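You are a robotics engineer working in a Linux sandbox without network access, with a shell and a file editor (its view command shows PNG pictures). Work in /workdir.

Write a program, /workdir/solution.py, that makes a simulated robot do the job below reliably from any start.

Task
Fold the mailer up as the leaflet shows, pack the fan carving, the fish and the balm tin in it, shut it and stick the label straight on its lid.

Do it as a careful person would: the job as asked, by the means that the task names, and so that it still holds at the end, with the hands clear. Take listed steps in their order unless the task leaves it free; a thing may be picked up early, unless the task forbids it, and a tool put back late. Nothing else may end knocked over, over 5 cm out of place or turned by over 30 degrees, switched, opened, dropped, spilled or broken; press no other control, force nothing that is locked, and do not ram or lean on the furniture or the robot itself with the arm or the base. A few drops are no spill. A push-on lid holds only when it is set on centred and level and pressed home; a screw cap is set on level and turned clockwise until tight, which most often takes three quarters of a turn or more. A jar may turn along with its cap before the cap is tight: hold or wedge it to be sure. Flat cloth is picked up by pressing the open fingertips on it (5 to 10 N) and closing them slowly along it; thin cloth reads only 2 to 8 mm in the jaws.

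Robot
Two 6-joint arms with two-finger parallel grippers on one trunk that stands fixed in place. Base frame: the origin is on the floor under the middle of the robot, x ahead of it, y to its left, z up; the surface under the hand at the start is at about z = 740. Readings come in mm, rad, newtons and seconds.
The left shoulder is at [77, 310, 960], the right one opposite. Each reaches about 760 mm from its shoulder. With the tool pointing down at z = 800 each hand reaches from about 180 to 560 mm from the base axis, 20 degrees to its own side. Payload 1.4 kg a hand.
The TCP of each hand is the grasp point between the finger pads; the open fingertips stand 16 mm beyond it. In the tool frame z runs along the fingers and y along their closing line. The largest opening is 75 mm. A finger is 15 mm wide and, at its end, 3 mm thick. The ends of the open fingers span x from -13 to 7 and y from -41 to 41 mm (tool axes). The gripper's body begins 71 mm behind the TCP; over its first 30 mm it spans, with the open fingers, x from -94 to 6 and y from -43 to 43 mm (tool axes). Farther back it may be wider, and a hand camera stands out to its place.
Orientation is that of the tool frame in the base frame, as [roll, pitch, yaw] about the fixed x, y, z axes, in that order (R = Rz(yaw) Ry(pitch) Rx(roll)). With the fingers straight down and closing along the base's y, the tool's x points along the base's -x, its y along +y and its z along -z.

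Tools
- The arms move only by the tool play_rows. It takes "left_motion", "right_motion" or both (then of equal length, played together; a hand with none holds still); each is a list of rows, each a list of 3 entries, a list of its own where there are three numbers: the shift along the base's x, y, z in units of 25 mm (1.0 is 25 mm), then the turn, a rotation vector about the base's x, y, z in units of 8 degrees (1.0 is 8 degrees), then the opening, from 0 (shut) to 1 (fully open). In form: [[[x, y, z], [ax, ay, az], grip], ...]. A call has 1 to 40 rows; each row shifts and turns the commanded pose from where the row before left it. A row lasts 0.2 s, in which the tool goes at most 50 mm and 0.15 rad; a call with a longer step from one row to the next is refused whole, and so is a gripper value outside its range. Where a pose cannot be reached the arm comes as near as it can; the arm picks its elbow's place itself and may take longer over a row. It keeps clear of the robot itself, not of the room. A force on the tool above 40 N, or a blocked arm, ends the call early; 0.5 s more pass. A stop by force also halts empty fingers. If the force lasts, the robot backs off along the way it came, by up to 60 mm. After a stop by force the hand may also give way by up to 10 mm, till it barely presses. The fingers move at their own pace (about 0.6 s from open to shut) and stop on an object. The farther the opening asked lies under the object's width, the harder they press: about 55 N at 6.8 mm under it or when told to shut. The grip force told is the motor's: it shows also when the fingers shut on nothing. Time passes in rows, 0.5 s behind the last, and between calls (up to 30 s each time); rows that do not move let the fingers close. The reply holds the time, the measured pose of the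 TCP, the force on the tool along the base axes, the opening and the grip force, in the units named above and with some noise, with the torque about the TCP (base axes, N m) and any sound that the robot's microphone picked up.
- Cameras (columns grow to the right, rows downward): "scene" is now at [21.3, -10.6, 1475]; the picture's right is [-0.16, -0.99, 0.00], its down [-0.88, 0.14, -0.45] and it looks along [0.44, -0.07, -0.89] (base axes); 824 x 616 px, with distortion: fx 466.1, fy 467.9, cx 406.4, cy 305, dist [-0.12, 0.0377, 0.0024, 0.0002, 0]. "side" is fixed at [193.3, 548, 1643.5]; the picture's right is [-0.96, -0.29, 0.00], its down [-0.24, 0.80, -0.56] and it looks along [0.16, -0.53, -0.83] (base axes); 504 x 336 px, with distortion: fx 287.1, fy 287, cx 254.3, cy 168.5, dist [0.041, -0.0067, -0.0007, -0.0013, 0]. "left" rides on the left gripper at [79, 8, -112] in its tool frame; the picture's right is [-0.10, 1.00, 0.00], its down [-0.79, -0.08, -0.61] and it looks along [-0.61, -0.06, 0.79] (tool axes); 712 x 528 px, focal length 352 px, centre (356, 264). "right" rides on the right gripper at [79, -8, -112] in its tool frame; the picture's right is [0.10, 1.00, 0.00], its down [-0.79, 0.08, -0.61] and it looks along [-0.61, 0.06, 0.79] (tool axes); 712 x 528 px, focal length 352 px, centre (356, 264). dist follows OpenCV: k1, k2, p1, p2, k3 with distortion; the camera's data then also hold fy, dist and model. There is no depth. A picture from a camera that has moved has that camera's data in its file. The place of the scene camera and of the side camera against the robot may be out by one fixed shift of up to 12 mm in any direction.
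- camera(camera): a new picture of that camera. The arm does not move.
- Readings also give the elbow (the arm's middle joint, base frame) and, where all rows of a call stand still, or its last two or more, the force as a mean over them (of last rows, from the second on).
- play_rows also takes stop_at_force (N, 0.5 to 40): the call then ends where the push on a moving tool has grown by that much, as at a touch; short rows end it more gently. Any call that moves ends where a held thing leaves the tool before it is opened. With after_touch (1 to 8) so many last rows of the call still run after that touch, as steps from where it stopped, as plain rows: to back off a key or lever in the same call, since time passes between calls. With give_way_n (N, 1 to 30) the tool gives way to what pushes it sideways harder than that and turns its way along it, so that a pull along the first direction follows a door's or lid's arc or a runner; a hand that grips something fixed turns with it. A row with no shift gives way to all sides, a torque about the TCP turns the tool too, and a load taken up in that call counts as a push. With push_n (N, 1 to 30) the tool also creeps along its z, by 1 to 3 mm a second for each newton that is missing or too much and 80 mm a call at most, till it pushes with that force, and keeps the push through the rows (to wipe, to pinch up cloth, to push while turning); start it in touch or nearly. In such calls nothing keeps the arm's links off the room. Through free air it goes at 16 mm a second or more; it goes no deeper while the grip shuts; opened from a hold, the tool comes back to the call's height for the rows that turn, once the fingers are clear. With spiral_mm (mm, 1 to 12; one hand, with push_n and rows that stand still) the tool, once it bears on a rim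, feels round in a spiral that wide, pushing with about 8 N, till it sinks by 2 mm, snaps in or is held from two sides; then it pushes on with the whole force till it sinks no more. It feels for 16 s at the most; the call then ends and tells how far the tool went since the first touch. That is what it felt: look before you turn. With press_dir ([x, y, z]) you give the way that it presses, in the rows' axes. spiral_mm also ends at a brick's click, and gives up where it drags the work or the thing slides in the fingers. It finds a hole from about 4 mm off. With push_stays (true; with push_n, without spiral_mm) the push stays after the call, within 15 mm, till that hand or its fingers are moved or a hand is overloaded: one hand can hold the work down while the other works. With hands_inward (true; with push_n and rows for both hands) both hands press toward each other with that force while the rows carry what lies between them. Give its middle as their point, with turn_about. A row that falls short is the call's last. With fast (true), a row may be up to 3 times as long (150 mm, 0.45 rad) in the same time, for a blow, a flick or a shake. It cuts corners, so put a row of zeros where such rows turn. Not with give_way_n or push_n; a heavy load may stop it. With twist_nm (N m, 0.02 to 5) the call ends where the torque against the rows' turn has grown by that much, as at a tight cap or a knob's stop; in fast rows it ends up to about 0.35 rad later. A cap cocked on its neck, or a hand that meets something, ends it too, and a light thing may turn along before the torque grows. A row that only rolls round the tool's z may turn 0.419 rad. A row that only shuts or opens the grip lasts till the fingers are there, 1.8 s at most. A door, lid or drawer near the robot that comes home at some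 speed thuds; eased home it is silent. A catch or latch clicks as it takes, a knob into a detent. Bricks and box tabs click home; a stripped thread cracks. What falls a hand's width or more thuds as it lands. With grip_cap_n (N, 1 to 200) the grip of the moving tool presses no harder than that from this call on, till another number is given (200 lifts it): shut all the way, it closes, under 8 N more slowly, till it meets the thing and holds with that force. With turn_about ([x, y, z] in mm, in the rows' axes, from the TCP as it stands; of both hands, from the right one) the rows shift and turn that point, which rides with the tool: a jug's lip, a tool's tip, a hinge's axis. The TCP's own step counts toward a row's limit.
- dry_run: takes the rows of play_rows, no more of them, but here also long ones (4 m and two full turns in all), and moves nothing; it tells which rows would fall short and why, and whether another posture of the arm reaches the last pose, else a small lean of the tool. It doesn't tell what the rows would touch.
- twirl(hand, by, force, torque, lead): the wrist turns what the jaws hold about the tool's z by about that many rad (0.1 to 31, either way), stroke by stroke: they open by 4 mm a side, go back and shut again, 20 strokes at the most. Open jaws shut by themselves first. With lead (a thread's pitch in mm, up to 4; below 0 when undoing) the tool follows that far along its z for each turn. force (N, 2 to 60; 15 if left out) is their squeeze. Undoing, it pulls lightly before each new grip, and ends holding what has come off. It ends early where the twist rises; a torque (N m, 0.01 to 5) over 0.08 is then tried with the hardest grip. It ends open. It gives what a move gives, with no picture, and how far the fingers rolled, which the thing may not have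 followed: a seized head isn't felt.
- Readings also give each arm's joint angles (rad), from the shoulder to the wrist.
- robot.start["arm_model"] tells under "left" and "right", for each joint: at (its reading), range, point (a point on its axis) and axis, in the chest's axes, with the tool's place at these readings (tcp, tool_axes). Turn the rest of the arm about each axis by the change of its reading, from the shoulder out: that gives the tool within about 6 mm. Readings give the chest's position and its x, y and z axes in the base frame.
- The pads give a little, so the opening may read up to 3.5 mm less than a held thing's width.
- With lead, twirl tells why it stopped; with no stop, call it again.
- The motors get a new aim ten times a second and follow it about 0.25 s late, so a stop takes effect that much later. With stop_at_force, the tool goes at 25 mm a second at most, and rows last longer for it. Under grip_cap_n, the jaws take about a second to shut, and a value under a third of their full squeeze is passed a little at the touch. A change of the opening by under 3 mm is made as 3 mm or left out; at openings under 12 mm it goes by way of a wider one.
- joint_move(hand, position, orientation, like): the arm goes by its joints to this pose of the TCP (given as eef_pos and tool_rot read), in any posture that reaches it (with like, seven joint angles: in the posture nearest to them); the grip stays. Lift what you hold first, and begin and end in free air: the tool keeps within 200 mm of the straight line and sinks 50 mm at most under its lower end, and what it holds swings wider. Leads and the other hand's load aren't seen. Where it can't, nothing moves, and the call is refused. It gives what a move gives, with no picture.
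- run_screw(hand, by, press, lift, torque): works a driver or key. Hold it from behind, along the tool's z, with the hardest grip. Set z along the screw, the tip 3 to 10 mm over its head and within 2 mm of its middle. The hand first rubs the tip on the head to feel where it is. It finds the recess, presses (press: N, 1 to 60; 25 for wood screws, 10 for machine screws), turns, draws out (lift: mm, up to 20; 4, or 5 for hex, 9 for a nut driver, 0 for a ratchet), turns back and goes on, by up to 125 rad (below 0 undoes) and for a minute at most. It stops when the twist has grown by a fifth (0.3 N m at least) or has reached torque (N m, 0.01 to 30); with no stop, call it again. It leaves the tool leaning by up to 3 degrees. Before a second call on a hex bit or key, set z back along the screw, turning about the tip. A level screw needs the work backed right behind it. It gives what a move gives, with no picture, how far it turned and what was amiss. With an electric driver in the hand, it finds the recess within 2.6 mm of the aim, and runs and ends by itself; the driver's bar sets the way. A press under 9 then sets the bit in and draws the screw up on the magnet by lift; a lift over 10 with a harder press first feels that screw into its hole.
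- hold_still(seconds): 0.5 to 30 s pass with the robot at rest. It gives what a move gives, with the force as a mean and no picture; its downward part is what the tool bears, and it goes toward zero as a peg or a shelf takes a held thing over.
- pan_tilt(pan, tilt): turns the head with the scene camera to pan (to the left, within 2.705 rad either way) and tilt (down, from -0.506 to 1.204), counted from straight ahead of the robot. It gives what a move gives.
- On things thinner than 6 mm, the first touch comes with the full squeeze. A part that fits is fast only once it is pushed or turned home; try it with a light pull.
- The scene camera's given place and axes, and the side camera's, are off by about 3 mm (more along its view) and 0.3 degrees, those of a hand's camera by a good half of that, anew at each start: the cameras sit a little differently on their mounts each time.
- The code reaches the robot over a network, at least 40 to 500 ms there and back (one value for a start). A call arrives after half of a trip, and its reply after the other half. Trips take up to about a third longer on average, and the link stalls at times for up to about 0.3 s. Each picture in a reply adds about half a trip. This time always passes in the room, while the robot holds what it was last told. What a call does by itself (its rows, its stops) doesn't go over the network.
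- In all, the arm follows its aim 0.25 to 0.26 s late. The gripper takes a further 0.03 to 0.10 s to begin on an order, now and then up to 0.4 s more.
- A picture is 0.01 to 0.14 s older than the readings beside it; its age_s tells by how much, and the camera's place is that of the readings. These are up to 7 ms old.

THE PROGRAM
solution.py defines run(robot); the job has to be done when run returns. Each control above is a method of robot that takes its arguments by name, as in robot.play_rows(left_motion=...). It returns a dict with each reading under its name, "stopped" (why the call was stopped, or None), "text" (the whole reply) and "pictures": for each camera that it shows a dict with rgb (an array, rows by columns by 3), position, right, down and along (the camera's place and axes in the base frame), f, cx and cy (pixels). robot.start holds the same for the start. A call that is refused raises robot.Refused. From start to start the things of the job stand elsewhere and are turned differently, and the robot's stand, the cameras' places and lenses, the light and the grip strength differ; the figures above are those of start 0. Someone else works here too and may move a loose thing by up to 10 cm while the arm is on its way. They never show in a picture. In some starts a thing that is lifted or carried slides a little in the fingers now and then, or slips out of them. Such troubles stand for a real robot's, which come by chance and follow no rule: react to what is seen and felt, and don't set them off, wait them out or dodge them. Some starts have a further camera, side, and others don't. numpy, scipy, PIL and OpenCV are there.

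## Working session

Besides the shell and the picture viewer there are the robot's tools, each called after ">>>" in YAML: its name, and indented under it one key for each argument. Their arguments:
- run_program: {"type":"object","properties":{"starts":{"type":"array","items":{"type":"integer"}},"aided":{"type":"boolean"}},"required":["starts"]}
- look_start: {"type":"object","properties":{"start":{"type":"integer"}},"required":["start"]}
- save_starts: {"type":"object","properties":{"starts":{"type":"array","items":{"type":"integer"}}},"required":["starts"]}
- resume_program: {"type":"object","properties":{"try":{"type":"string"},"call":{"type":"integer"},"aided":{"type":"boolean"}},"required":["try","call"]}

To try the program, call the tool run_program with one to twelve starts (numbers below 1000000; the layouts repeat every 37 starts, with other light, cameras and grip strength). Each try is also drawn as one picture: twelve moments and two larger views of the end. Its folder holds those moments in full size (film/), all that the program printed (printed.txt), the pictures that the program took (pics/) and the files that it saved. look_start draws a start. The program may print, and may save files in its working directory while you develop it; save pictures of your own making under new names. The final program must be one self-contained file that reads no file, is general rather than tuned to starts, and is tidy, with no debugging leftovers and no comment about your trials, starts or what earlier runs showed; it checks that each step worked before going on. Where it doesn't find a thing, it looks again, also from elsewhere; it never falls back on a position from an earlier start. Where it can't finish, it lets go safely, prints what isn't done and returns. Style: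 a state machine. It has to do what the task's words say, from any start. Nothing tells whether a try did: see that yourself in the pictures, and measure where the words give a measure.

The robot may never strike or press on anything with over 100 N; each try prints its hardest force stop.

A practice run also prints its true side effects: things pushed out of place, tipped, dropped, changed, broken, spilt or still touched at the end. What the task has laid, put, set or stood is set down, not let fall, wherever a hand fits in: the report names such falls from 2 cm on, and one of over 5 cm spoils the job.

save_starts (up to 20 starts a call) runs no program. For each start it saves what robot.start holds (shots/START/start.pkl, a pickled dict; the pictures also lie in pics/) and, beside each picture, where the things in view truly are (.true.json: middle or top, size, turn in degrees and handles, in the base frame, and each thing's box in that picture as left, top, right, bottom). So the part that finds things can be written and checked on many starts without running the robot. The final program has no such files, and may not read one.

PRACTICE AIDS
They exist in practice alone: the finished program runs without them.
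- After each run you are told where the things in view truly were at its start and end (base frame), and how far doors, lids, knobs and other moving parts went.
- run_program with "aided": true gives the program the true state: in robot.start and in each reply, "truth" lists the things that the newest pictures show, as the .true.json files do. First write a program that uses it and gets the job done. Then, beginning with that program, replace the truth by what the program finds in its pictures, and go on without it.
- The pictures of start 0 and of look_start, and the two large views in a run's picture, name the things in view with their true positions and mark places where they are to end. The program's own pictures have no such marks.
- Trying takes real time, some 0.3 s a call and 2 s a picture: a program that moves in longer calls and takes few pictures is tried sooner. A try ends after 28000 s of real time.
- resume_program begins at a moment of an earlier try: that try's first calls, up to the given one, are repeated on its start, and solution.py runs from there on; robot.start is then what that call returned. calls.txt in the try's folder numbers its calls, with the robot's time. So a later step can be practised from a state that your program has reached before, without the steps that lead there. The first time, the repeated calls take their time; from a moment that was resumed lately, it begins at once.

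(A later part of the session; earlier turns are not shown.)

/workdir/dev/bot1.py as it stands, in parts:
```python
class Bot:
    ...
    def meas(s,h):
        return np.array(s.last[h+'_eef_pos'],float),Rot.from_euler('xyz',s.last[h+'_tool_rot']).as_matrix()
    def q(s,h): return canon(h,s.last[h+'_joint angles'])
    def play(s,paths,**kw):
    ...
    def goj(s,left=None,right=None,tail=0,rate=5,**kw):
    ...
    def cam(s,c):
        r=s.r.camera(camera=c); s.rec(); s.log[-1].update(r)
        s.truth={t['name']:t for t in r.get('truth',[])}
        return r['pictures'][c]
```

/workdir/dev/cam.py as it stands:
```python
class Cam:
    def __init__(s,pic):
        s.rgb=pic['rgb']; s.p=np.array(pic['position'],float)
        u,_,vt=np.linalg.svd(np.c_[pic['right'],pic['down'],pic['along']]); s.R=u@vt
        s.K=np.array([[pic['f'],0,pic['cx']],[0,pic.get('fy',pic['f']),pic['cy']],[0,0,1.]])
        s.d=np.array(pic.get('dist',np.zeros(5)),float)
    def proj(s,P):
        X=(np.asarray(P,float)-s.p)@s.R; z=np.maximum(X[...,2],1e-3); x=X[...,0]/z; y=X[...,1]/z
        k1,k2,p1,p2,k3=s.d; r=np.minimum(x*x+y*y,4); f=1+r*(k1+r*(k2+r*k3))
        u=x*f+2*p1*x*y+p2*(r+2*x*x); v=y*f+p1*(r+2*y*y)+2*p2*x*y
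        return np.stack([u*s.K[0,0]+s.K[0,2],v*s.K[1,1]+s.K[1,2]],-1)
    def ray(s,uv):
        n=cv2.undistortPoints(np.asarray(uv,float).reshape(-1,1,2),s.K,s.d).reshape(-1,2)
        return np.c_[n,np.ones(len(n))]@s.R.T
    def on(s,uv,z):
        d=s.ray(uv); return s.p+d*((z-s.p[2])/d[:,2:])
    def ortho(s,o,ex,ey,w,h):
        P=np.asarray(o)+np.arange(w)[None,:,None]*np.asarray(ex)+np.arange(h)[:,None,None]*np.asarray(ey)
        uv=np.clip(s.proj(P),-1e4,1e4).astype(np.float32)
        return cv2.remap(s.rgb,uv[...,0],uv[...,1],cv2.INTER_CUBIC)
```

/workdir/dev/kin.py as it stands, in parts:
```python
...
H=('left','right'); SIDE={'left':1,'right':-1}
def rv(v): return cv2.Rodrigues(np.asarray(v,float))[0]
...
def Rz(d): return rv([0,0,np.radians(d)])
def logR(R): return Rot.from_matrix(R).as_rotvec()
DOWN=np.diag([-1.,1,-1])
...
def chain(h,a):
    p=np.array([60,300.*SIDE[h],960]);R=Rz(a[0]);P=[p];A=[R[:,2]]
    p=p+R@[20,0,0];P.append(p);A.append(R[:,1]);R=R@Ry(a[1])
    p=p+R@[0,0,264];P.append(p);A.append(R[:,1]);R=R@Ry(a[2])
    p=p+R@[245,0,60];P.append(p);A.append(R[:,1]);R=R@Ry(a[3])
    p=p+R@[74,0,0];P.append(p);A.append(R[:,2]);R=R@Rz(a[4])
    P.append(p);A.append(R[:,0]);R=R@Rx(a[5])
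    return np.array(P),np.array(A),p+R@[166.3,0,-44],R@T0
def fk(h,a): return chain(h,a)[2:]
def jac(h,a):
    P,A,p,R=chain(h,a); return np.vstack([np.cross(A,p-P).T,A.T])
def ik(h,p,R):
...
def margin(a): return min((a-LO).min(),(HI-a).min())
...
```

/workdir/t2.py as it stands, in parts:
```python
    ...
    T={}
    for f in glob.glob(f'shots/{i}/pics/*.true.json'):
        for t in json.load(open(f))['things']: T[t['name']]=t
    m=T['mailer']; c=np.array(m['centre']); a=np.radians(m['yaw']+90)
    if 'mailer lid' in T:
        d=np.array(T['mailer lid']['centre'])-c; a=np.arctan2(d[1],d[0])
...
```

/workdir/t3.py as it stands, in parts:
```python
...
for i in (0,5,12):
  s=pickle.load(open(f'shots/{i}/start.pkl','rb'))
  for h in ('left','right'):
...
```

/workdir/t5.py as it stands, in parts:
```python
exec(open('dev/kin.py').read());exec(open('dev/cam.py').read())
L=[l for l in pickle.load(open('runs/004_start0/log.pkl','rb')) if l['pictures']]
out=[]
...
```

View /tmp/a.png

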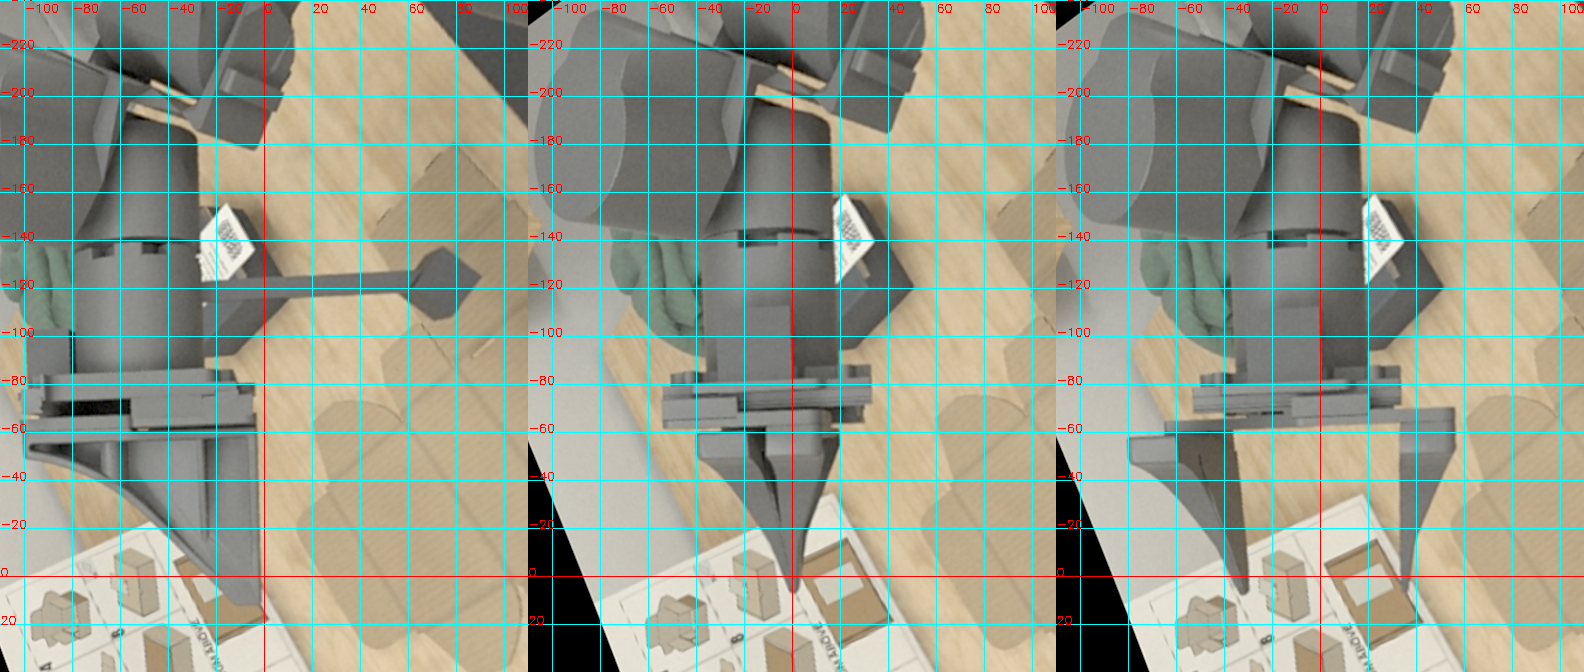

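```bash
cd /workdir; cat > t6.py <<'E'
exec(open('dev/kin.py').read());exec(open('dev/cam.py').read())
import json,glob
acc=[]
S=2.
for i in range(37):
    s=pickle.load(open(f'shots/{i}/start.pkl','rb'))
    T={}
    for f in glob.glob(f'shots/{i}/pics/*.true.json'):
        for t in json.load(open(f))['things']: T[t['name']]=t
    ref={'mailer':(0,0),'mailer right outer wall':(0,-135),'mailer left outer wall':(0,135),'mailer right inner wall':(0,-214.2),'mailer left inner wall':(0,214.2),'mailer right wall top':(0,-175),'mailer left wall top':(0,175),'mailer right front ear':(-96.7,-122.6),'mailer left front ear':(-96.7,122.6),'mailer right back ear':(96.7,-122.6),'mailer left back ear':(96.7,122.6),'mailer back wall':(98.1,0),'mailer front wall':(-97.8,0),'mailer lid':(194.5,0)}
    A=np.array([complex(*v) for n,v in ref.items() if n in T]);B=np.array([complex(*T[n]['centre'][:2]) for n in ref if n in T])
    r=((B-B.mean())*np.conj(A-A.mean())).sum();r/=abs(r);c=B.mean()-r*A.mean()
    pose=[c.real,c.imag,np.degrees(np.angle(r))];json.dump(dict(T,pose=pose),open(f'shots/{i}/truth.json','w'))
    R=Rz(pose[2]);cam=Cam(s['pictures']['scene'])
    im=cam.ortho(np.array([c.real,c.imag,743])+R@[340,280,0],R@[0,-1/S,0],R@[-1/S,0,0],int(560*S),int(500*S))
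    acc.append(im)
def feat(im):
    g=np.log(im[...,0].astype(np.float32)+10);m=(im[...,0].astype(float)>1.2*im[...,2])&(im[...,0]>70)
    m=cv2.erode(m.astype(np.uint8),np.ones((15,15)))
    return np.clip(cv2.GaussianBlur(g,(0,0),2)-cv2.GaussianBlur(g,(0,0),6),-.05,.05)*m,m
ref=feat(acc[18])[0];out=[]
for i,im in enumerate(acc):
    f,m=feat(im);r=cv2.matchTemplate(ref,f[40:-40,40:-40],cv2.TM_CCORR);y,x=np.unravel_index(r.argmax(),r.shape)
    print(i,(x-40)/S,(y-40)/S,end=' | ')
    g=im[...,0].astype(np.float32);g/=np.median(g[560:800,300:800][m[560:800,300:800]>0]);g[m==0]=np.nan
    out.append(np.roll(g,(y-40,x-40),(0,1)))
g=np.nanmedian(np.array(out),0)
im=cv2.cvtColor(np.clip((np.nan_to_num(g)-0.7)*350,0,255).astype(np.uint8),cv2.COLOR_GRAY2BGR)
for v in range(-250,300,50): cv2.line(im,(int((280-v)*S),0),(int((280-v)*S),15),(0,0,255));cv2.putText(im,str(v),(int((280-v)*S),25),0,0.4,(0,0,255))
cv2.drawMarker(im,(560,680),(0,0,255))
cv2.imwrite('/tmp/a.png',im)
E
python3 t6.py
```

```text
0 8.0 8.5 | 1 16.5 11.5 | 2 9.5 6.0 | 3 14.5 7.0 | 4 20.0 9.5 | 5 10.5 4.5 | 6 6.0 3.5 | 7 13.0 0.5 | 8 9.5 1.5 | 9 0.0 -1.0 | 10 13.5 -2.0 | 11 11.5 6.0 | 12 17.5 3.5 | 13 14.5 -1.5 | 14 7.0 15.0 | 15 1.0 -1.5 | 16 15.0 5.0 | 17 13.0 9.0 | 18 0.0 0.0 | 19 13.5 -6.5 | 20 10.0 -7.5 | 21 15.0 4.5 | 22 11.5 1.5 | 23 14.0 10.5 | 24 9.0 7.5 | 25 13.0 4.5 | 26 10.5 7.5 | 27 10.0 10.0 | 28 3.5 12.0 | 29 10.0 -1.5 | 30 8.0 4.0 | 31 9.5 -1.5 | 32 2.5 7.0 | 33 15.5 4.5 | 34 12.0 10.0 | 35 6.0 9.5 | 36 19.0 7.0 | 
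```

View /tmp/a.png

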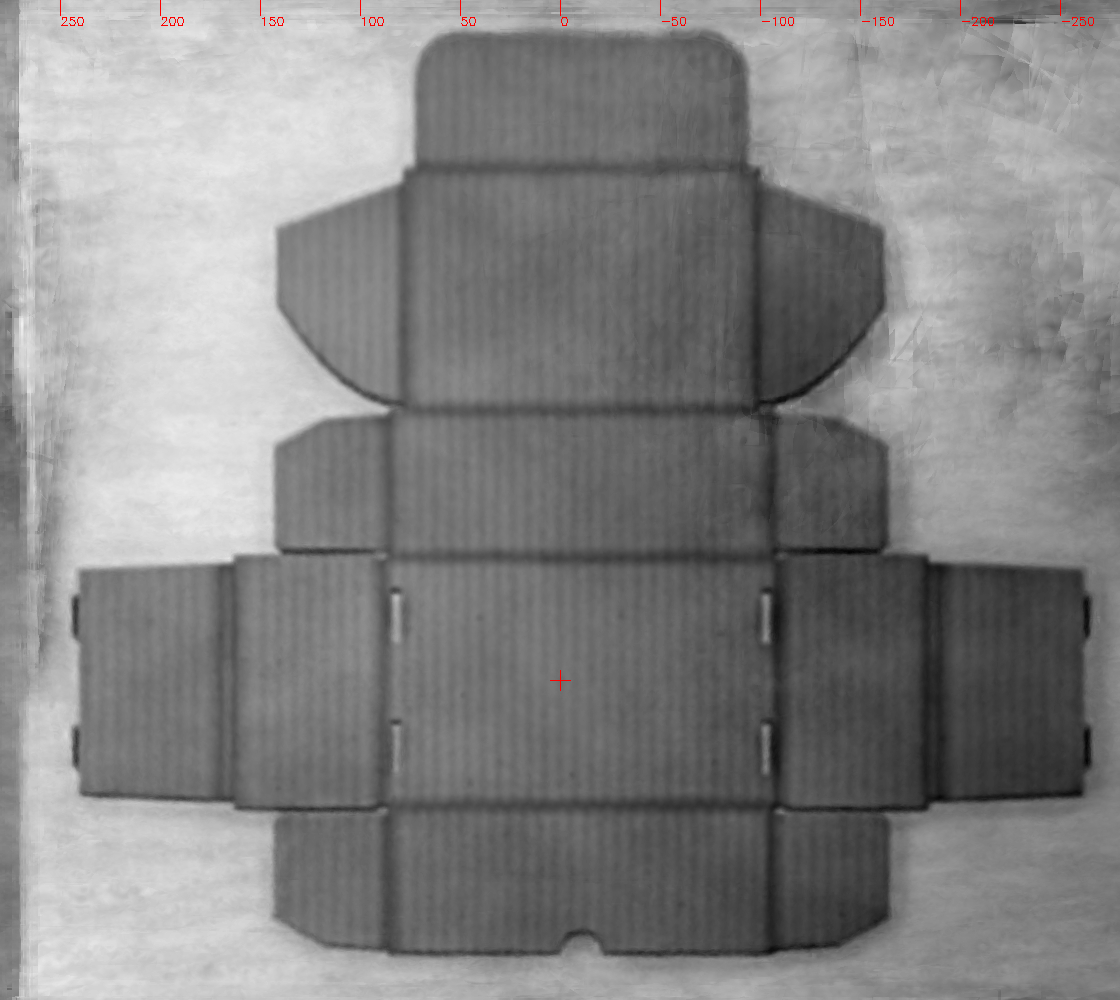

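```bash
cd /workdir; cat > dev/flat.py <<'E'
HALF=[(322,0),(322,63),(319.3,73),(312,80.3),(302,83),(255,83),(255,88),(247.3,88),(225,150.8),(187.5,150.8),(165,135),(149,118),(140.3,103),(137,88.5),(133,95),(129.5,129.5),(116,152.5),(64.5,152.5),(63,152.5),(63,173),(59,173),(56.5,250),(0,250)]
HALF2=[(0,250),(-56.5,250),(-59,173),(-63,173),(-63,152.5),(-66,152.5),(-116,152.5),(-129.5,129.5),(-132,96),(-134.5,96),(-134.5,12)]
def flat_samples(step=12):
    out=[]
    for sg in (1,-1):
        for P in (HALF,HALF2):
            P=np.array(P,float)*[1,sg]
            for a,b in zip(P,P[1:]):
                L=np.linalg.norm(b-a);t=(b-a)/L;n=np.array([t[1],-t[0]])*sg;k=int(L/step+0.3)
                for i in range(k):
                    m=a+(b-a)*(i+.5)/k
                    if abs(m[1])>249 and 16<abs(m[0])<49: continue
                    out.append((*m,*n,0))
        for (a,b) in [((61.5,0),(61.5,92)),((-61.5,0),(-61.5,92)),((134.6,0),(134.6,84)),((254.4,0),(254.4,80)),((-15,98.2),(15,98.2)),((68,95),(128,95)),((-68,95),(-128,95)),((142,87.3),(244,87.3))]:
            a=np.array(a)*[1,sg];b=np.array(b)*[1,sg];L=np.linalg.norm(b-a);t=(b-a)/L;k=int(L/step)
            for i in range(k): out.append((*(a+(b-a)*(i+.5)/k),t[1],-t[0],1))
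    return np.array(out)
FS=flat_samples()
def flat_measure(cam,g,pose,rng,mask=None):
    R=Rz(pose[2]);P=np.c_[FS[:,:2],np.zeros(len(FS))]@R.T+[pose[0],pose[1],743];N=np.c_[FS[:,2:4],np.zeros(len(FS))]@R.T;T=np.cross([0,0,1],N)
    v=cam.p-P;side=np.maximum((v*N).sum(1)/v[:,2]*3,0)
    ds=0.5;W=6;o=np.arange(-rng-W,rng+W+.01,ds)
    Q=P[:,None,None]+o[None,:,None,None]*N[:,None,None]+np.linspace(-5,5,9)[None,None,:,None]*T[:,None,None]
    uv=np.clip(cam.proj(Q),-1e4,1e4).astype(np.float32).reshape(len(P),-1,2)
    pr=cv2.remap(g,uv[...,0],uv[...,1],cv2.INTER_LINEAR,borderValue=np.nan).reshape(len(P),len(o),-1).mean(2)
    mmpx=1/np.maximum(np.abs(np.cross(cam.proj(P+N)-cam.proj(P),(lambda t:t/np.linalg.norm(t,axis=1,keepdims=True))(cam.proj(P+T)-cam.proj(P)+1e-9))),1e-3)
    x=np.arange(-W,W+.01,ds);from scipy.special import erf
    res=[]
    for i in np.where(np.isfinite(pr).all(1)&((P-cam.p)@cam.R[:,2]>20)&(mmpx<3))[0]:
        sg=0.9*mmpx[i]*1.414
        st=lambda a:0.5+0.5*erf((x-a)/sg)
        t=-0.8*st(0)+1.0*st(side[i]) if FS[i,4]==0 else -0.12*np.exp(-x*x/(2*2.0**2+sg*sg))
        t=t-t.mean();nt=np.linalg.norm(t)
        w=np.lib.stride_tricks.sliding_window_view(pr[i],len(x));w=w-w.mean(1,keepdims=True)
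        c=w@t/nt/np.sqrt((w*w).sum(1)+0.1*nt*nt)
        k=c.argmax()
        if c[k]<0.55 or k==0 or k==len(c)-1: continue
        d=(k+0.5*(c[k-1]-c[k+1])/(c[k-1]-2*c[k]+c[k+1]))*ds-rng
        res.append((i,d))
    idx=np.array([r[0] for r in res],int);d=np.array([r[1] for r in res])
    return P[idx],T[idx],cam.proj(P[idx]+N[idx]*d[:,None])
def fit_cam(cam,pose,mask=None,rngs=(25,15,8,4,3)):
    from scipy.optimize import least_squares
    g=np.log(cam.rgb[...,:2].astype(np.float32).mean(2)+8)
    if mask is not None: g[mask]=np.nan
    for rng in rngs:
        P,T,uv=flat_measure(cam,g,pose,rng)
        t=cam.proj(P+T)-cam.proj(P);n=np.c_[t[:,1],-t[:,0]]/np.linalg.norm(t,axis=1,keepdims=True)
        p0,R0=cam.p,cam.R
        def f(x):
            cam.p=p0+x[:3];cam.R=rv(x[3:]/200)@R0
            return np.r_[((cam.proj(P)-uv)*n).sum(1),x*0.02]
        r=least_squares(f,np.zeros(6),loss='soft_l1',f_scale=0.5)
        r=least_squares(f,r.x,loss='cauchy',f_scale=rng/6);e=f(r.x)[:-6]
    return e,P,uv
def finger_mask(h):
    m=np.zeros((528,712),np.uint8);P=np.array([(354,203),(375,245),(455,345),(460,385),(522,385),(522,528),(150,528),(150,398),(240,398),(255,325),(335,245)])
    if h=='left':P[:,0]=712-P[:,0]
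    return cv2.dilate(cv2.fillPoly(m,[P],1),np.ones((11,11)))>0
E
cat > t7.py <<'E'
import warnings;warnings.simplefilter('ignore')
for f in 'kin cam flat'.split(): exec(open(f'dev/{f}.py').read())
import json,sys
run=sys.argv[1];st=int(run.split('start')[1])%37
pose=json.load(open(f'shots/{st}/truth.json'))['pose']
L=[l for l in pickle.load(open(f'runs/{run}/log.pkl','rb')) if set(l['pictures'])&set(H)]
ims=[];D=[]
for l in L:
    h=list(l['pictures'])[0];c=Cam(l['pictures'][h]);p0,R0=c.p,c.R
    e,P,uv=fit_cam(c,pose,finger_mask(h))
    p=np.array(l[h+'_eef_pos']);R=Rot.from_euler('xyz',l[h+'_tool_rot']).as_matrix()
    dR=c.R@R0.T;pt=c.p+dR@(p-p0);a=ik(h,p,R)
    print(h[0],len(e),'%.2f'%np.median(abs(e)),'a',a.round(),'dp',pt-p,'dR',np.degrees(logR(dR)),'dq',ik(h,pt,dR@R)-a)
    D.append((h,a,pt,dR@R,ik(h,*l['cmd'][h]),np.median(abs(e))))
    im=c.rgb[:,:,::-1].copy()
    for u,ee in zip(uv,e):cv2.circle(im,tuple(int(x) for x in u),2,(0,255,0) if abs(ee)<1 else (0,0,255),-1)
    ims.append(im)
pickle.dump(D,open(f'runs/{run}/cal.pkl','wb'))
cv2.imwrite('/tmp/a.png',np.vstack([np.hstack(ims[0:2]),np.hstack(ims[-2:])]))
E
python3 t7.py 004_start0
```

```text
r 89 0.40 a [ 5. 28. 24. 39. 25. 34.] dp [6.  0.4 5.3] dR [-0.3  4.6 -5.6] dq [-0.7  1.7 -3.3  4.   0.2  5.4]
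r 32 0.34 a [ 56.  20.  31.  23. -23. -70.] dp [ 5.7 -3.8 -7.2] dR [ 0.9  4.7 -5.4] dq [-2.6  3.1 -5.2  5.5  3.4  4.1]
r 95 0.44 a [  7.  45. -16.  78.   4.   7.] dp [4.2 3.3 7.1] dR [-2.   2.5 -5.9] dq [-0.3  2.9 -5.7  5.1  0.1  5.9]
r 79 0.33 a [23. 23. 28. 42. 10. 33.] dp [ 5.4 -4.1  4.8] dR [-1.7  3.5 -5.9] dq [-1.8  2.1 -3.6  4.7  0.1  4.2]
r 89 0.32 a [ 39.  22.  13.  62.  -7. -87.] dp [ -1.  -14.7   4. ] dR [-1.7  1.5 -5.8] dq [-2.1  1.1 -2.1  3.7  0.2  3.8]
r 101 0.37 a [ 35.  22.  25.  35.  -5. -52.] dp [ -4.7 -10.8  -0. ] dR [-0.4  2.9 -5.4] dq [-1.9  1.  -1.7  3.7  0.9  3.7]
r 113 0.38 a [ 47.  43. -19.  71.  -7.  20.] dp [ 5.6 -8.6  3.6] dR [-1.7  1.7 -6. ] dq [-2.1  2.2 -3.9  4.6  0.4  3.9]
r 91 0.30 a [ 24.  22.  19.  55.  17. -90.] dp [ -3.3 -11.5   4.9] dR [-2.1  4.  -5.4] dq [-1.8  1.6 -2.9  4.7  0.2  3.8]
r 39 0.50 a [ 23. -15.  63.  16.  10. -69.] dp [-18.9  -6.8 -11. ] dR [ 4.9 -1.  -5.4] dq [-1.4 -6.   8.1 -6.   1.8  5.6]
r 113 0.31 a [ 19.  13.  36.  36.  15. -45.] dp [-3.9 -5.3  3.9] dR [-0.5  4.3 -5.3] dq [-1.7  1.7 -2.7  4.3  0.7  3.8]
r 67 0.46 a [ 39.  45. -13.  62.  24.  -0.] dp [ 5.4 -8.3  7.4] dR [-3.3  3.8 -5.1] dq [-1.8  2.4 -4.8  6.   0.   3.6]
r 107 0.36 a [ 23.  44. -20.  71.  14. -27.] dp [ 0.  -6.7  7.1] dR [-1.4  3.7 -5.7] dq [-1.6  2.5 -5.1  5.5  0.5  4.2]
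r 18 0.15 a [ 38.  30.   4.  65.  24. -84.] dp [-74.    3.2  -6.5] dR [  1.6 -23.8  -8.1] dq [ 18.7 -25.9  36.3 -35.1 -18.5  26.2]
r 69 0.46 a [ 35.  55. -31.  69.  23. -23.] dp [ 1.8 -7.7  7.2] dR [-3.6  4.3 -5. ] dq [-1.2  4.3 -8.6  8.3 -0.2  4.1]
l 89 0.44 a [-41.  54. -33.  57. -23. -66.] dp [-1.4 -0.1 -5.5] dR [ 1.2 -1.1 -1.6] dq [-0.5  0.8 -1.   0.6  1.4  1.5]
l 101 0.31 a [-57.  52. -38.  60. -14.   3.] dp [ 0.9  0.3 -5.6] dR [ 1.8 -1.5 -1.2] dq [-0.7  1.5 -1.9  1.3  2.1  1.1]
l 122 0.28 a [-58.  29.  17.  28.   7.  43.] dp [ 1.3  2.3 -2.8] dR [ 1.6 -1.4 -0.9] dq [-0.5  0.5  0.3 -0.4  1.9  1. ]
l 129 0.48 a [-58.  51. -25.  60.  23.  68.] dp [-1.2 -2.1 -0.7] dR [ 1.7 -1.2 -1.3] dq [-0.8  0.6 -0.2  0.1  1.9  0.7]
l 131 0.27 a [-51.  26.  12.  34.  -2.  11.] dp [-0.9  0.9 -3.3] dR [ 1.7 -1.5 -1.2] dq [-1.   0.4  0.3 -0.2  2.1  0.9]
l 70 0.29 a [-67.  71. -72.  62.  16.  -4.] dp [ 1.  -1.2 -9. ] dR [ 2.4 -2.  -0.6] dq [-0.7  3.3 -4.2  2.   2.5  1.3]
l 67 0.29 a [-62.  46. -13.  36. -15.  22.] dp [ 0.1  1.6 -5.6] dR [ 2.1 -1.9 -1. ] dq [-0.8  1.1 -1.   1.2  2.5  1.1]
l 95 0.37 a [-46.  49. -21.  64. -13.  57.] dp [ 2.   0.6 -2.1] dR [ 1.  -1.5 -1.3] dq [-0.5  0.1  0.3 -0.5  1.8  0.7]
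l 93 0.39 a [-58.  60. -34.  67.  27.  27.] dp [ 0.9 -0.3 -1.3] dR [ 1.4 -1.1 -1.3] dq [-0.5  0.4  0.2 -0.4  1.7  0.8]
l 92 0.38 a [-55.  65. -60.  66.   6.  27.] dp [-0.9 -1.2 -3.3] dR [ 2.1 -1.2 -1.4] dq [-0.8  2.6 -4.2  2.5  1.8  1.3]
l 88 0.31 a [-67.  49. -16.  49.  15.  54.] dp [ 2.1  0.7 -3.8] dR [ 2.  -1.2 -1.4] dq [-0.4  1.2 -0.7  0.4  1.8  1.4]
l 118 0.23 a [-50.  29.   2.  39.   3. -21.] dp [-2.4  0.4 -3.1] dR [ 1.9 -1.3 -1.1] dq [-1.1  0.4  0.   0.2  2.1  0.8]
l 106 0.28 a [-54.  43.  -8.  26.   8.   3.] dp [-0.1  2.5 -2.8] dR [ 1.9 -1.2 -0.8] dq [-0.5  0.4 -0.   0.3  1.6  1.3]
l 110 0.33 a [-52.  58. -45.  74.  16. -70.] dp [-1.7 -2.2 -2.9] dR [ 1.7 -0.8 -1.4] dq [-0.9  1.6 -2.4  1.4  1.7  0.5]
```

```bash
cd /workdir; cat > t8.py <<'E'
import warnings;warnings.simplefilter('ignore')
for f in 'kin cam flat'.split(): exec(open(f'dev/{f}.py').read())
import sys
from scipy.optimize import least_squares
D=pickle.load(open(f'runs/{sys.argv[1]}/cal.pkl','rb'))
def grav(h,a):
    P,A,p,R=chain(h,a)
    ms=[(1.47,(P[1]+P[2])/2,1),(0.98,(P[2]+P[3])/2,2),(0.47,(P[3]+P[4])/2,3),(0.4,P[4],4),(0.7,p+R@[-44,0,-85],5)]
    return np.array([sum(np.cross(c-P[j],[0,0,-9.81*m])@A[j] for m,c,k in ms if k>=j) for j in range(6)])/1000
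for h in H:
  d=[x for x in D if x[0]==h and np.linalg.norm(fk(h,x[1])[0]-x[2])<18]
  G=[grav(h,x[1]) for x in d]
  for name,sig in dict(off=[5,1e-3,1e-3,1e-3,1e-3,1e-3,1e-5],cam=[5,1.7,.17,1e-3,1e-3,1e-3,1e-5],base=[5,1.7,.17,10,1e-3,1e-3,1e-5],grav=[5,1.7,.17,1e-3,.5,1e-3,1e-5],back=[5,1.7,.17,1e-3,1e-3,.5,1e-5],gain=[5,1.7,.17,1e-3,1e-3,1e-3,.02],tool=[5,10,2,1e-3,1e-3,1e-3,1e-5],all=[5,1.7,.17,10,.5,.5,1e-5]).items():
    S=np.repeat(sig,[6,3,3,3,6,6,6])
    def f(y):
        x=y*S;r=[]
        for (hh,a,pt,Rt,ac,_),g in zip(d,G):
            p,R=fk(h,a+x[:6]+x[15:21]*g+x[21:27]*np.sign(ac-a)+x[27:33]*a);p=p+R@x[6:9]+x[12:15];R=R@rv(np.radians(x[9:12]))
            r+=[*(p-pt),*(np.degrees(logR(R@Rt.T))*4)]
        return np.r_[r,y*0.7]
    r=least_squares(f,np.zeros(33),loss='soft_l1');e=r.fun[:-33].reshape(-1,6)
    print(h,name,'%.1f'%r.cost,np.median(abs(e),0).round(2).tolist(),[round(float(v),2) for v,s in zip(r.x*S,S) if s>2e-3])
  print(e)
E
python3 t8.py 004_start0
```

```text
left off 46.3 [0.97, 0.85, 0.87, 1.38, 0.6, 0.68] [-0.63, 0.57, -0.05, -0.02, 1.8, 1.08]
left cam 41.8 [0.95, 0.61, 0.8, 0.92, 0.59, 0.71] [-0.54, 0.7, -0.05, -0.33, 1.65, 1.19, 0.72, -0.7, -1.33, -0.13, 0.26, 0.01]
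left base 36.5 [0.98, 0.5, 1.15, 0.71, 0.77, 0.62] [-0.2, 0.29, 0.91, -0.81, 1.55, 1.5, 1.38, -0.72, -1.88, -0.16, 0.2, 0.01, -0.64, -4.09, 0.69]
left grav 40.3 [0.95, 0.63, 0.84, 0.79, 0.33, 0.71] [-0.53, 0.41, 0.34, -0.33, 1.66, 1.2, 0.66, -0.8, -0.49, -0.11, 0.21, 0.01, 0.0, 0.02, -0.09, 0.56, 0.11, -0.0]
left back 38.5 [0.7, 0.6, 0.77, 0.76, 0.45, 0.39] [-0.48, 0.8, -0.28, -0.12, 1.6, 1.24, 0.63, -1.16, -1.18, -0.14, 0.18, 0.01, -0.05, -0.04, 0.02, -0.13, 0.06, -0.07]
left gain 38.7 [1.02, 0.6, 0.89, 1.0, 0.5, 0.57] [-1.03, 0.48, -0.17, 0.23, 1.65, 1.2, 0.56, -0.72, -0.96, -0.15, 0.19, 0.01, -0.01, 0.01, 0.0, -0.01, -0.0, -0.0]
left tool 40.9 [0.97, 0.64, 0.81, 0.84, 0.53, 0.63] [-0.53, 0.74, -0.05, -0.4, 1.61, 1.03, 0.87, -0.61, -1.68, -0.17, 0.31, 0.18]
left all 29.1 [0.59, 0.59, 0.71, 0.67, 0.39, 0.49] [-0.04, -3.51, 1.83, 0.67, 1.61, 1.64, 0.66, -1.76, -0.91, -0.08, 0.18, 0.01, 0.43, -6.75, -9.77, 0.0, 0.21, -0.2, 0.43, 0.22, 0.0, -0.07, -0.1, 0.01, -0.16, 0.04, -0.07]
[[-0.2 -1.5 -0.8  1.   0.1  0.6]
 [ 0.4  0.1 -0.8 -1.5 -0.2  0.5]
 [-0.9 -0.1  0.9  0.3 -0.4 -0.2]
 [ 1.6  0.8  0.7 -0.1  0.3 -0.5]
 [-0.6  0.4  0.3 -0.2  0.4 -0.1]
 [-0.4  0.8  3.5 -0.9  2.  -0.2]
 [ 0.2 -0.3 -0.2 -2.5  1.1 -0. ]
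 [-0.6 -0.2 -0.5  0.2  0.  -1.3]
 [-0.3 -2.   0.6  1.8  1.  -1.3]
 [ 0.7  0.9 -0.9 -0.4 -0.4  1. ]
 [-1.1 -0.3  3.2 -1.2 -0.8  0.2]
 [ 1.2  1.  -0.4 -0.3  0.6  0.4]
 [-0.3 -0.7 -0.5  1.  -0.3  1.4]
 [ 2.1  0.2 -0.7 -0.1  0.8 -1.1]]
right off 94.0 [1.85, 2.43, 1.03, 1.22, 0.78, 0.49] [-1.72, 1.79, -3.27, 4.48, 0.42, 4.17]
right cam 88.8 [1.51, 1.78, 1.1, 1.22, 0.64, 0.55] [-1.95, 1.64, -3.19, 4.61, 0.32, 3.92, -0.94, 1.74, 0.82, -0.07, -0.05, -0.01]
right base 51.6 [0.37, 0.56, 0.37, 0.55, 0.81, 0.9] [-0.36, -0.55, 0.87, 2.65, 0.38, 5.47, -0.65, 1.58, -0.63, -0.06, -0.17, -0.01, 15.87, -2.43, 0.64]
right grav 81.7 [0.99, 2.18, 0.45, 1.21, 0.95, 0.67] [-1.97, 2.52, -2.47, 4.69, 0.37, 3.89, -0.76, 2.15, 0.8, -0.04, -0.04, -0.01, 0.0, -0.08, -0.2, 0.4, 0.72, 0.0]
right back 84.9 [1.25, 1.07, 1.03, 1.06, 1.05, 0.5] [-1.91, 1.74, -3.46, 4.75, 0.35, 3.91, -0.36, 1.69, 1.01, -0.03, -0.01, -0.01, -0.11, -0.07, -0.12, -0.14, -0.14, -0.03]
right gain 74.0 [0.62, 1.99, 0.52, 0.88, 0.95, 0.82] [-1.34, 2.09, -3.87, 4.47, 0.48, 4.07, 0.12, 2.52, 0.83, -0.04, -0.09, -0.01, -0.02, -0.0, 0.01, 0.01, -0.02, 0.0]
right tool 88.4 [1.61, 1.72, 1.09, 1.2, 0.72, 0.57] [-1.96, 1.63, -3.23, 4.69, 0.3, 3.46, -0.98, 2.2, 1.14, -0.1, -0.07, 0.44]
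right all 47.6 [0.39, 0.51, 0.28, 0.8, 0.52, 0.9] [-0.42, -1.89, 1.03, 2.99, 0.46, 5.43, -0.82, 1.64, 0.26, -0.16, -0.15, -0.01, 17.7, -1.25, -1.23, -0.0, 0.07, 0.06, 0.38, 1.42, 0.0, 0.05, 0.03, 0.02, -0.02, -0.04, 0.01]
[[  0.4  -0.4   0.2  -0.5   1.4   0.8]
 [ -2.4 -14.2   2.5  -2.4  -8.6   1.8]
 [  0.2  -1.6   0.6   2.    1.9   1. ]
 [ -0.7   0.8  -0.1   0.9  -1.2   0.6]
 [  0.   -0.1  -0.5   0.8   0.7   0.1]
 [  1.9   0.1   0.3   0.2  -0.4  -1.1]
 [ -0.4   0.1   0.3   0.5  -0.2   0.8]
 [  0.    0.2  -0.5  -0.3   0.1  -0.8]
 [  0.4   0.4  -1.1  -0.8  -0.3  -1.3]
 [ -0.6   0.8  -0.1  -0.1   0.3  -1. ]
 [  0.    1.7  -0.1  -1.3   0.9  -0.2]
 [  0.6  -0.6  -0.2   2.6  -0.3  -1.8]]
```

```bash
cd /workdir; cat > dev/bot2.py <<'E'
TIP=np.array([-2,0,16.])
SHORT={'front wall':'F','back wall':'B','lid':'L','outer wall':'o','wall top':'t','inner wall':'i','front ear':'fe','back ear':'be','lid wing':'w'}
def short(n):
    n=n[7:]
    for s in('left ','right '):
        if n.startswith(s): return s[0].upper()+SHORT.get(n[len(s):],n[len(s):])
    return SHORT.get(n,n)
class Bot2(Bot):
    """poses are of the fingertip middle, in the calibrated world"""
    def __init__(s,robot,cal):
        super().__init__(robot); s.cal=cal; s.v=False
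        s.aim={h:s.true(h) for h in H}
    def true(s,h,a=None):
        c=s.cal[h]; a=ik(h,*s.meas(h)) if a is None else a
        p,R=fk(h,a+c[:6]); return p+c[6:9]+R@TIP,R
    def joints(s,h,p,R):
        c=s.cal[h]; return ik(h,np.array(p)-c[6:9]-R@TIP,R)-c[:6]
    def path(s,left=None,right=None,tail=0,**kw):
        tg={h:t for h,t in zip(H,(left,right)) if t is not None}
        n=max(len(t) for t in tg.values())+tail;P={}
        for h,t in tg.items():
            t=t+t[-1:]*(n-len(t)); A=[s.joints(h,p,R) for p,R,g in t]
            m=min(A,key=margin)
            if margin(m)<0: print('LIMIT',h,m)
            P[h]=[(*fk(h,a),x[2]) for a,x in zip(A,t)]; s.aim[h]=(np.array(t[-1][0],float),t[-1][1])
        s.play(P,**kw)
        if s.last['stopped']: print('STOP',s.last['stopped'])
    def seg(s,h,p,R=None,g=None,step=25,ang=0.1,frm=None):
        p0,R0=frm or s.aim[h]; R=R0 if R is None else R; g=s.grip[h] if g is None else g; w=logR(R@R0.T);p=np.array(p,float)
        n=max(1,int(np.ceil(np.linalg.norm(p-p0)/step)),int(np.ceil(np.linalg.norm(w)/ang)))
        return [(p0+(p-p0)*i/n,rv(w*i/n)@R0,g) for i in range(1,n+1)]
    def lin(s,h,p,R=None,g=None,step=25,tail=0,**kw): s.path(**{h:s.seg(h,p,R,g,step)},tail=tail,**kw)
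    def jnt(s,h,p,R,g):
        s.goj(**{h:(*fk(h,s.joints(h,p,R)),g)},tail=1); s.aim[h]=(np.array(p,float),R)
    def show(s,h,tag=''):
        p,R=s.true(h)
        T={t['name']:t for t in s.last.get('truth',[])};m=T.get('mailer',{})
        print(tag,h[0],'t%.0f'%s.last['clock'],'at',p,'err',p-s.aim[h][0],'dq',s.q(h)-ik(h,*s.cmd[h]),'F',s.last[h+'_wrist_force'],'gap',s.last[h+'_finger_gap'],'|',m.get('centre'),m.get('yaw'),m.get('tilt'),' '.join(f"{short(n)}={t['now']:.0f}" for n,t in T.items() if 'now' in t and abs(t['now'])>0.5))
CAL0={'left':np.array([-0.2,0.29,0.91,-0.81,1.55,1.5,-0.64,-4.09,0.69]),'right':np.array([-0.36,-0.55,0.87,2.65,0.38,5.47,15.87,-2.43,0.64])}
E
cat > dev/e3.py <<'E'
def run(robot):
    b=Bot2(robot,CAL0)
    b.cam('scene')
    b.jnt('right',[330,-123,780],DOWN,1);b.show('right')
    for z in (750,746,743,740,735,730,720):
        b.lin('right',[330,-123,z],step=10);b.show('right',z)
    for x in (345,360,380,400,410):
        b.lin('right',[x,-123,720],step=5);b.show('right',x)
    b.lin('right',b.true('right')[0]);b.show('right')
    b.lin('right',b.true('right')[0]+[0,0,100]);b.show('right')
    b.jnt('right',[250,-250,850],Rz(90)@DOWN,0);b.cam('scene');b.show('right')
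    pickle.dump(b.log,open('log.pkl','wb'))
E
cat dev/kin.py dev/bot1.py dev/bot2.py dev/e3.py > solution.py
```

```text
(no output)
```

>>> run_program:
  starts: [0]
  aided: true

```text
start 0: the program ran to its end; ended at 26 s after 18 calls; force stops 1, the hardest at 43 N; side effects: none; picture: runs/005_start0/film.png
truly, at the start (base frame, mm): mailer middle [294.0, -123.0, 741.0], turned -89.0 degrees; fan carving middle [550.0, 215.0, 757.0], turned -90.0 degrees; mailer inside top [298.0, -123.0, 743.0], turned -89.0 degrees; fish middle [470.0, 216.0, 757.0], turned -90.0 degrees; balm tin middle [390.0, 215.0, 757.0], turned -90.0 degrees; label middle [463.0, -449.0, 815.0], turned -93.0 degrees; yellow duster middle [308.0, 366.0, 758.0], its own corners [[218.0, 404.0, 741.0], [199.0, 359.0, 741.0], [398.0, 365.0, 741.0], [348.0, 435.0, 743.0]], 31% lying open; mailer right back ear middle [392.0, -245.0, 741.0], turned to 0.0 degrees (shut 90.0, open 0.0); mailer right outer wall middle [295.0, -258.0, 741.0], turned to 0.0 degrees (shut 90.0, open 0.0); mailer back wall middle [392.0, -122.0, 741.0], turned to -0.0 degrees (shut 90.0, open 0.0); mailer right wall top middle [296.0, -298.0, 741.0], turned to 0.0 degrees (shut 90.0, open 0.0); mailer right inner wall middle [296.0, -337.0, 741.0], turned to 0.0 degrees (shut 90.0, open 0.0); mailer right front ear middle [198.0, -246.0, 741.0], turned to -0.0 degrees (shut 90.0, open 0.0); mailer right lid wing middle [490.0, -236.0, 741.0], turned to 0.0 degrees (shut 90.0, open 0.0); mailer front wall middle [196.0, -124.0, 741.0], turned to 0.0 degrees (shut 90.0, open 0.0); mailer lid middle [488.0, -121.0, 741.0], turned to -0.0 degrees (shut 90.0, open 0.0)
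truly, at the end (base frame, mm): mailer middle [331.0, -123.0, 742.0], turned -91.0 degrees; fan carving middle [550.0, 215.0, 757.0], turned -90.0 degrees; mailer inside top [335.0, -123.0, 743.0], turned -91.0 degrees; fish middle [470.0, 216.0, 757.0], turned -90.0 degrees; balm tin middle [390.0, 215.0, 757.0], turned -90.0 degrees; mailer right front ear middle [232.0, -245.0, 742.0], turned to 0.0 degrees (shut 90.0, open 0.0); mailer right outer wall middle [329.0, -258.0, 742.0], turned to 0.0 degrees (shut 90.0, open 0.0); mailer right wall top middle [328.0, -298.0, 742.0], turned to 0.0 degrees (shut 90.0, open 0.0); mailer right inner wall middle [328.0, -337.0, 742.0], turned to 0.0 degrees (shut 90.0, open 0.0); mailer front wall middle [233.0, -122.0, 742.0], turned to 0.1 degrees (shut 90.0, open 0.0); yellow duster middle [308.0, 366.0, 758.0], its own corners [[218.0, 404.0, 741.0], [199.0, 359.0, 741.0], [398.0, 365.0, 741.0], [348.0, 435.0, 743.0]], 31% lying open; mailer right back ear middle [426.0, -247.0, 742.0], turned to 0.1 degrees (shut 90.0, open 0.0); mailer back wall middle [429.0, -125.0, 742.0], turned to -0.0 degrees (shut 90.0, open 0.0); mailer left front ear middle [236.0, 1.0, 742.0], turned to 0.0 degrees (shut 90.0, open 0.0); mailer left outer wall middle [333.0, 12.0, 742.0], turned to 0.0 degrees (shut 90.0, open 0.0); mailer right lid wing middle [524.0, -241.0, 742.0], turned to 0.0 degrees (shut 90.0, open 0.0)
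truly, parts that move: mailer right back ear turns from 90 (shut) to 0 (open) degrees: 0 at the start, 0 to 0.1 on the way, 0.1 at the end; mailer right outer wall turns from 90 (shut) to 0 (open) degrees: 0 at the start, 0 to 0 on the way, 0 at the end; mailer back wall turns from 90 (shut) to 0 (open) degrees: -0 at the start, -0 to -0 on the way, -0 at the end; mailer right wall top turns from 90 (shut) to 0 (open) degrees: 0 at the start, 0 to 0 on the way, 0 at the end; mailer right inner wall turns from 90 (shut) to 0 (open) degrees: 0 at the start, 0 to 0 on the way, 0 at the end; mailer right front ear turns from 90 (shut) to 0 (open) degrees: -0 at the start, -0 to -0 on the way, 0 at the end; mailer right lid wing turns from 90 (shut) to 0 (open) degrees: 0 at the start, 0 to 0 on the way, 0 at the end; mailer front wall turns from 90 (shut) to 0 (open) degrees: 0 at the start, 0 to 0.1 on the way, 0.1 at the end
41.0] -89.0 0 
750 r t4 at [ 327.4 -123.8  752.5] err [-2.6 -0.8  2.5] dq [ 0.1 -0.2 -0.3  1.2  0.1 -0.4] F [-0.7, -0.9, 2.4] gap 75.0 | [294.0, -123.0, 741.0] -89.0 0 
746 r t5 at [ 328.2 -123.   748. ] err [-1.8  0.   2. ] dq [ 0.1 -0.2 -0.2  0.8  0.1 -0.4] F [-0.6, 0.2, 2.8] gap 75.0 | [294.0, -123.0, 741.0] -89.0 0 
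743 r t6 at [ 327.8 -123.   745.1] err [-2.2 -0.   2.1] dq [ 0.2 -0.2 -0.3  1.   0.1 -0.4] F [-1.5, -1.3, 3.3] gap 75.0 | [294.0, -123.0, 741.0] -89.0 0 
740 r t7 at [ 327.6 -123.1  744.5] err [-2.4 -0.1  4.5] dq [ 0.1 -0.3 -0.6  1.7  0.2 -0.4] F [-2.5, -2.6, 10.8] gap 75.0 | [294.0, -123.0, 741.0] -89.0 0 
735 r t8 at [ 327.2 -123.3  743.5] err [-2.8 -0.3  8.5] dq [ 0.1 -0.9 -0.8  2.8  0.3 -0.4] F [0.1, -1.4, 21.6] gap 75.0 | [294.0, -123.0, 741.0] -89.0 0 
730 r t9 at [ 324.5 -124.6  741.4] err [-5.5 -1.6 11.4] dq [ 0.1 -1.3 -0.9  3.9  0.4 -0.4] F [1.7, -2.2, 30.0] gap 75.0 | [294.0, -123.0, 741.0] -89.0 0 
STOP stopped in row 1 (right hand): the force on the tool passed its limit at 43 N (the readings are from after the stop); the commanded pose is now the measured one
720 r t11 at [ 326.7 -123.1  743.8] err [-3.3 -0.1 23.8] dq [-0.1 -3.1 -1.6  6.2  0.7 -0.6] F [0.2, 0.5, 17.9] gap 75.0 | [294.0, -123.0, 741.0] -89.0 0 
345 r t12 at [ 328.9 -125.   744.2] err [-16.1  -2.   24.2] dq [ 0.1 -2.8 -1.3  8.   1.8 -0.2] F [-4.3, -0.9, 12.9] gap 75.0 | [294.0, -123.0, 741.0] -89.0 0 
360 r t14 at [ 333.4 -126.5  745. ] err [-26.6  -3.5  25. ] dq [ 0.1 -2.5 -1.1  9.6  2.9 -0. ] F [-6.4, 0.0, 8.2] gap 75.0 | [297.0, -124.0, 741.0] -90.0 0 
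380 r t15 at [ 354.2 -127.2  745.1] err [-25.8  -4.2  25.1] dq [ 0.  -2.3 -1.1  9.4  2.6 -0.5] F [-7.2, -1.8, 8.5] gap 75.0 | [310.0, -124.0, 741.0] -90.0 0 
400 r t17 at [ 375.2 -127.3  745. ] err [-24.8  -4.3  25. ] dq [-0.1 -2.2 -1.   9.2  2.4 -0.6] F [-8.1, -1.9, 6.8] gap 75.0 | [324.0, -123.0, 741.0] -91.0 0 
410 r t18 at [ 385.2 -127.5  744.9] err [-24.8  -4.5  24.9] dq [-0.1 -2.3 -1.1  9.1  2.3 -0.6] F [-7.4, -1.3, 7.4] gap 75.0 | [331.0, -123.0, 741.0] -91.0 0 
 r t19 at [ 375.6 -132.   761.5] err [-9.7 -4.5 16.6] dq [-0.2 -1.4 -1.5  5.8  0.8 -1.2] F [4.7, 2.0, -2.1] gap 75.0 | [331.0, -123.0, 742.0] -91.0 0 
 r t21 at [ 370.2 -133.4  875.9] err [-5.3 -1.4 14.3] dq [-0.1 -0.4 -2.4  4.4  0.8 -1. ] F [0.6, 0.2, -2.5] gap 75.0 | [331.0, -123.0, 742.0] -91.0 0 
 r t26 at [ 242.2 -254.2  867.9] err [-7.8 -4.2 17.9] dq [ 2.  -2.9 -1.8  5.7 -2.   1.9] F [2.9, 1.1, 0.6] gap 0.0 | [331.0, -123.0, 742.0] -91.0 0
```

```bash
cd /workdir; cat > t9.py <<'E'
for f in 'kin'.split(): exec(open(f'dev/{f}.py').read())
X=[];Y=[]
for run,n in (('004',200),('005',8)):
  for l in pickle.load(open(f'runs/{run}_start0/log.pkl','rb'))[:n]:
    if l['pictures']: continue
    for h in H[1:]:
        a=ik(h,l[h+'_eef_pos'],Rot.from_euler('xyz',l[h+'_tool_rot']).as_matrix());dq=np.radians(a-ik(h,*l['cmd'][h]))
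        J=jac(h,a);J[:3]/=1000;t=J.T@np.r_[l[h+'_wrist_force'],l[h+'_moment']]
        X.append(dq);Y.append(t)
        if run=='005' or len(X)<14:print(np.degrees(dq).round(2).tolist(),t.round(2).tolist())
X=np.array(X);Y=np.array(Y)
print([np.polyfit(X[:,j],Y[:,j],1) for j in range(6)])
E
python3 t9.py
```

```text
[-0.14, 0.13, -0.07, 1.88, -1.27, 0.29] [-0.41, 0.16, -0.77, -0.25, -0.54, 0.01]
[-0.4, 0.04, -0.26, -0.8, 1.79, -1.46] [-0.3, -0.47, -1.05, -0.57, -0.21, -0.08]
[0.29, 0.02, 0.09, -0.59, -0.05, 1.17] [-0.19, 0.07, 0.02, -0.03, -0.09, 0.01]
[0.11, -0.01, 0.02, -0.38, -0.01, 0.35] [-0.34, 0.96, 1.6, 0.76, -0.13, 0.1]
[0.01, -0.39, 0.38, -0.77, 0.5, -0.77] [0.16, 0.34, 1.6, 1.09, 0.04, -0.14]
[-0.19, -0.25, 0.21, 0.25, -0.58, -0.81] [0.39, 0.22, 1.09, 0.79, 0.06, -0.07]
[-0.05, 0.23, -0.01, 0.55, 0.69, 0.56] [0.78, -0.23, -1.37, -0.83, 0.42, -0.16]
[-0.08, 0.12, -0.38, -0.22, -0.51, -0.74] [-0.2, 0.1, 0.23, 0.12, -0.2, -0.09]
[-0.28, 0.47, -0.28, 0.56, -0.32, -0.98] [0.01, -0.2, -1.27, -0.92, 0.0, 0.08]
[-0.04, 0.09, 0.25, -0.48, 0.4, 0.22] [0.19, 0.5, 0.7, 0.24, 0.29, 0.1]
[-0.09, 0.13, -0.09, 0.56, -0.28, -0.67] [0.15, -0.3, -0.9, -0.54, -0.04, -0.09]
[-0.1, -0.1, 0.07, -0.28, 0.6, -0.59] [-0.12, 0.85, 1.78, 1.27, -0.01, -0.13]
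[0.04, 0.06, 0.1, 0.18, -0.66, 0.45] [0.02, -0.1, -1.41, -1.16, -0.06, -0.16]
[0.15, 0.04, -0.53, 1.05, 0.1, -0.43] [0.0, -0.44, -0.01, 0.31, 0.05, -0.06]
[0.12, -0.14, -0.36, 1.27, 0.07, -0.35] [-0.09, -0.48, 0.1, 0.36, -0.01, -0.05]
[0.15, -0.16, -0.23, 0.83, 0.1, -0.32] [0.19, -0.72, -0.22, 0.22, 0.18, -0.01]
[0.19, -0.14, -0.29, 1.0, 0.1, -0.28] [-0.05, -0.61, 0.31, 0.55, 0.06, -0.07]
[0.15, -0.41, -0.51, 1.64, 0.17, -0.32] [-0.16, -2.69, -0.3, 1.02, 0.19, -0.15]
[0.1, -0.93, -0.8, 2.71, 0.3, -0.37] [-0.29, -6.41, -2.98, 0.77, 0.24, -0.15]
[0.06, -1.25, -0.94, 3.92, 0.46, -0.51] [-0.78, -9.1, -4.54, 0.84, 0.17, -0.19]
[array([-15.5,   0. ]), array([163.4,  -0.7]), array([141.4,   0.4]), array([-2.3,  0.1]), array([5.7, 0. ]), array([ 2., -0.])]
```

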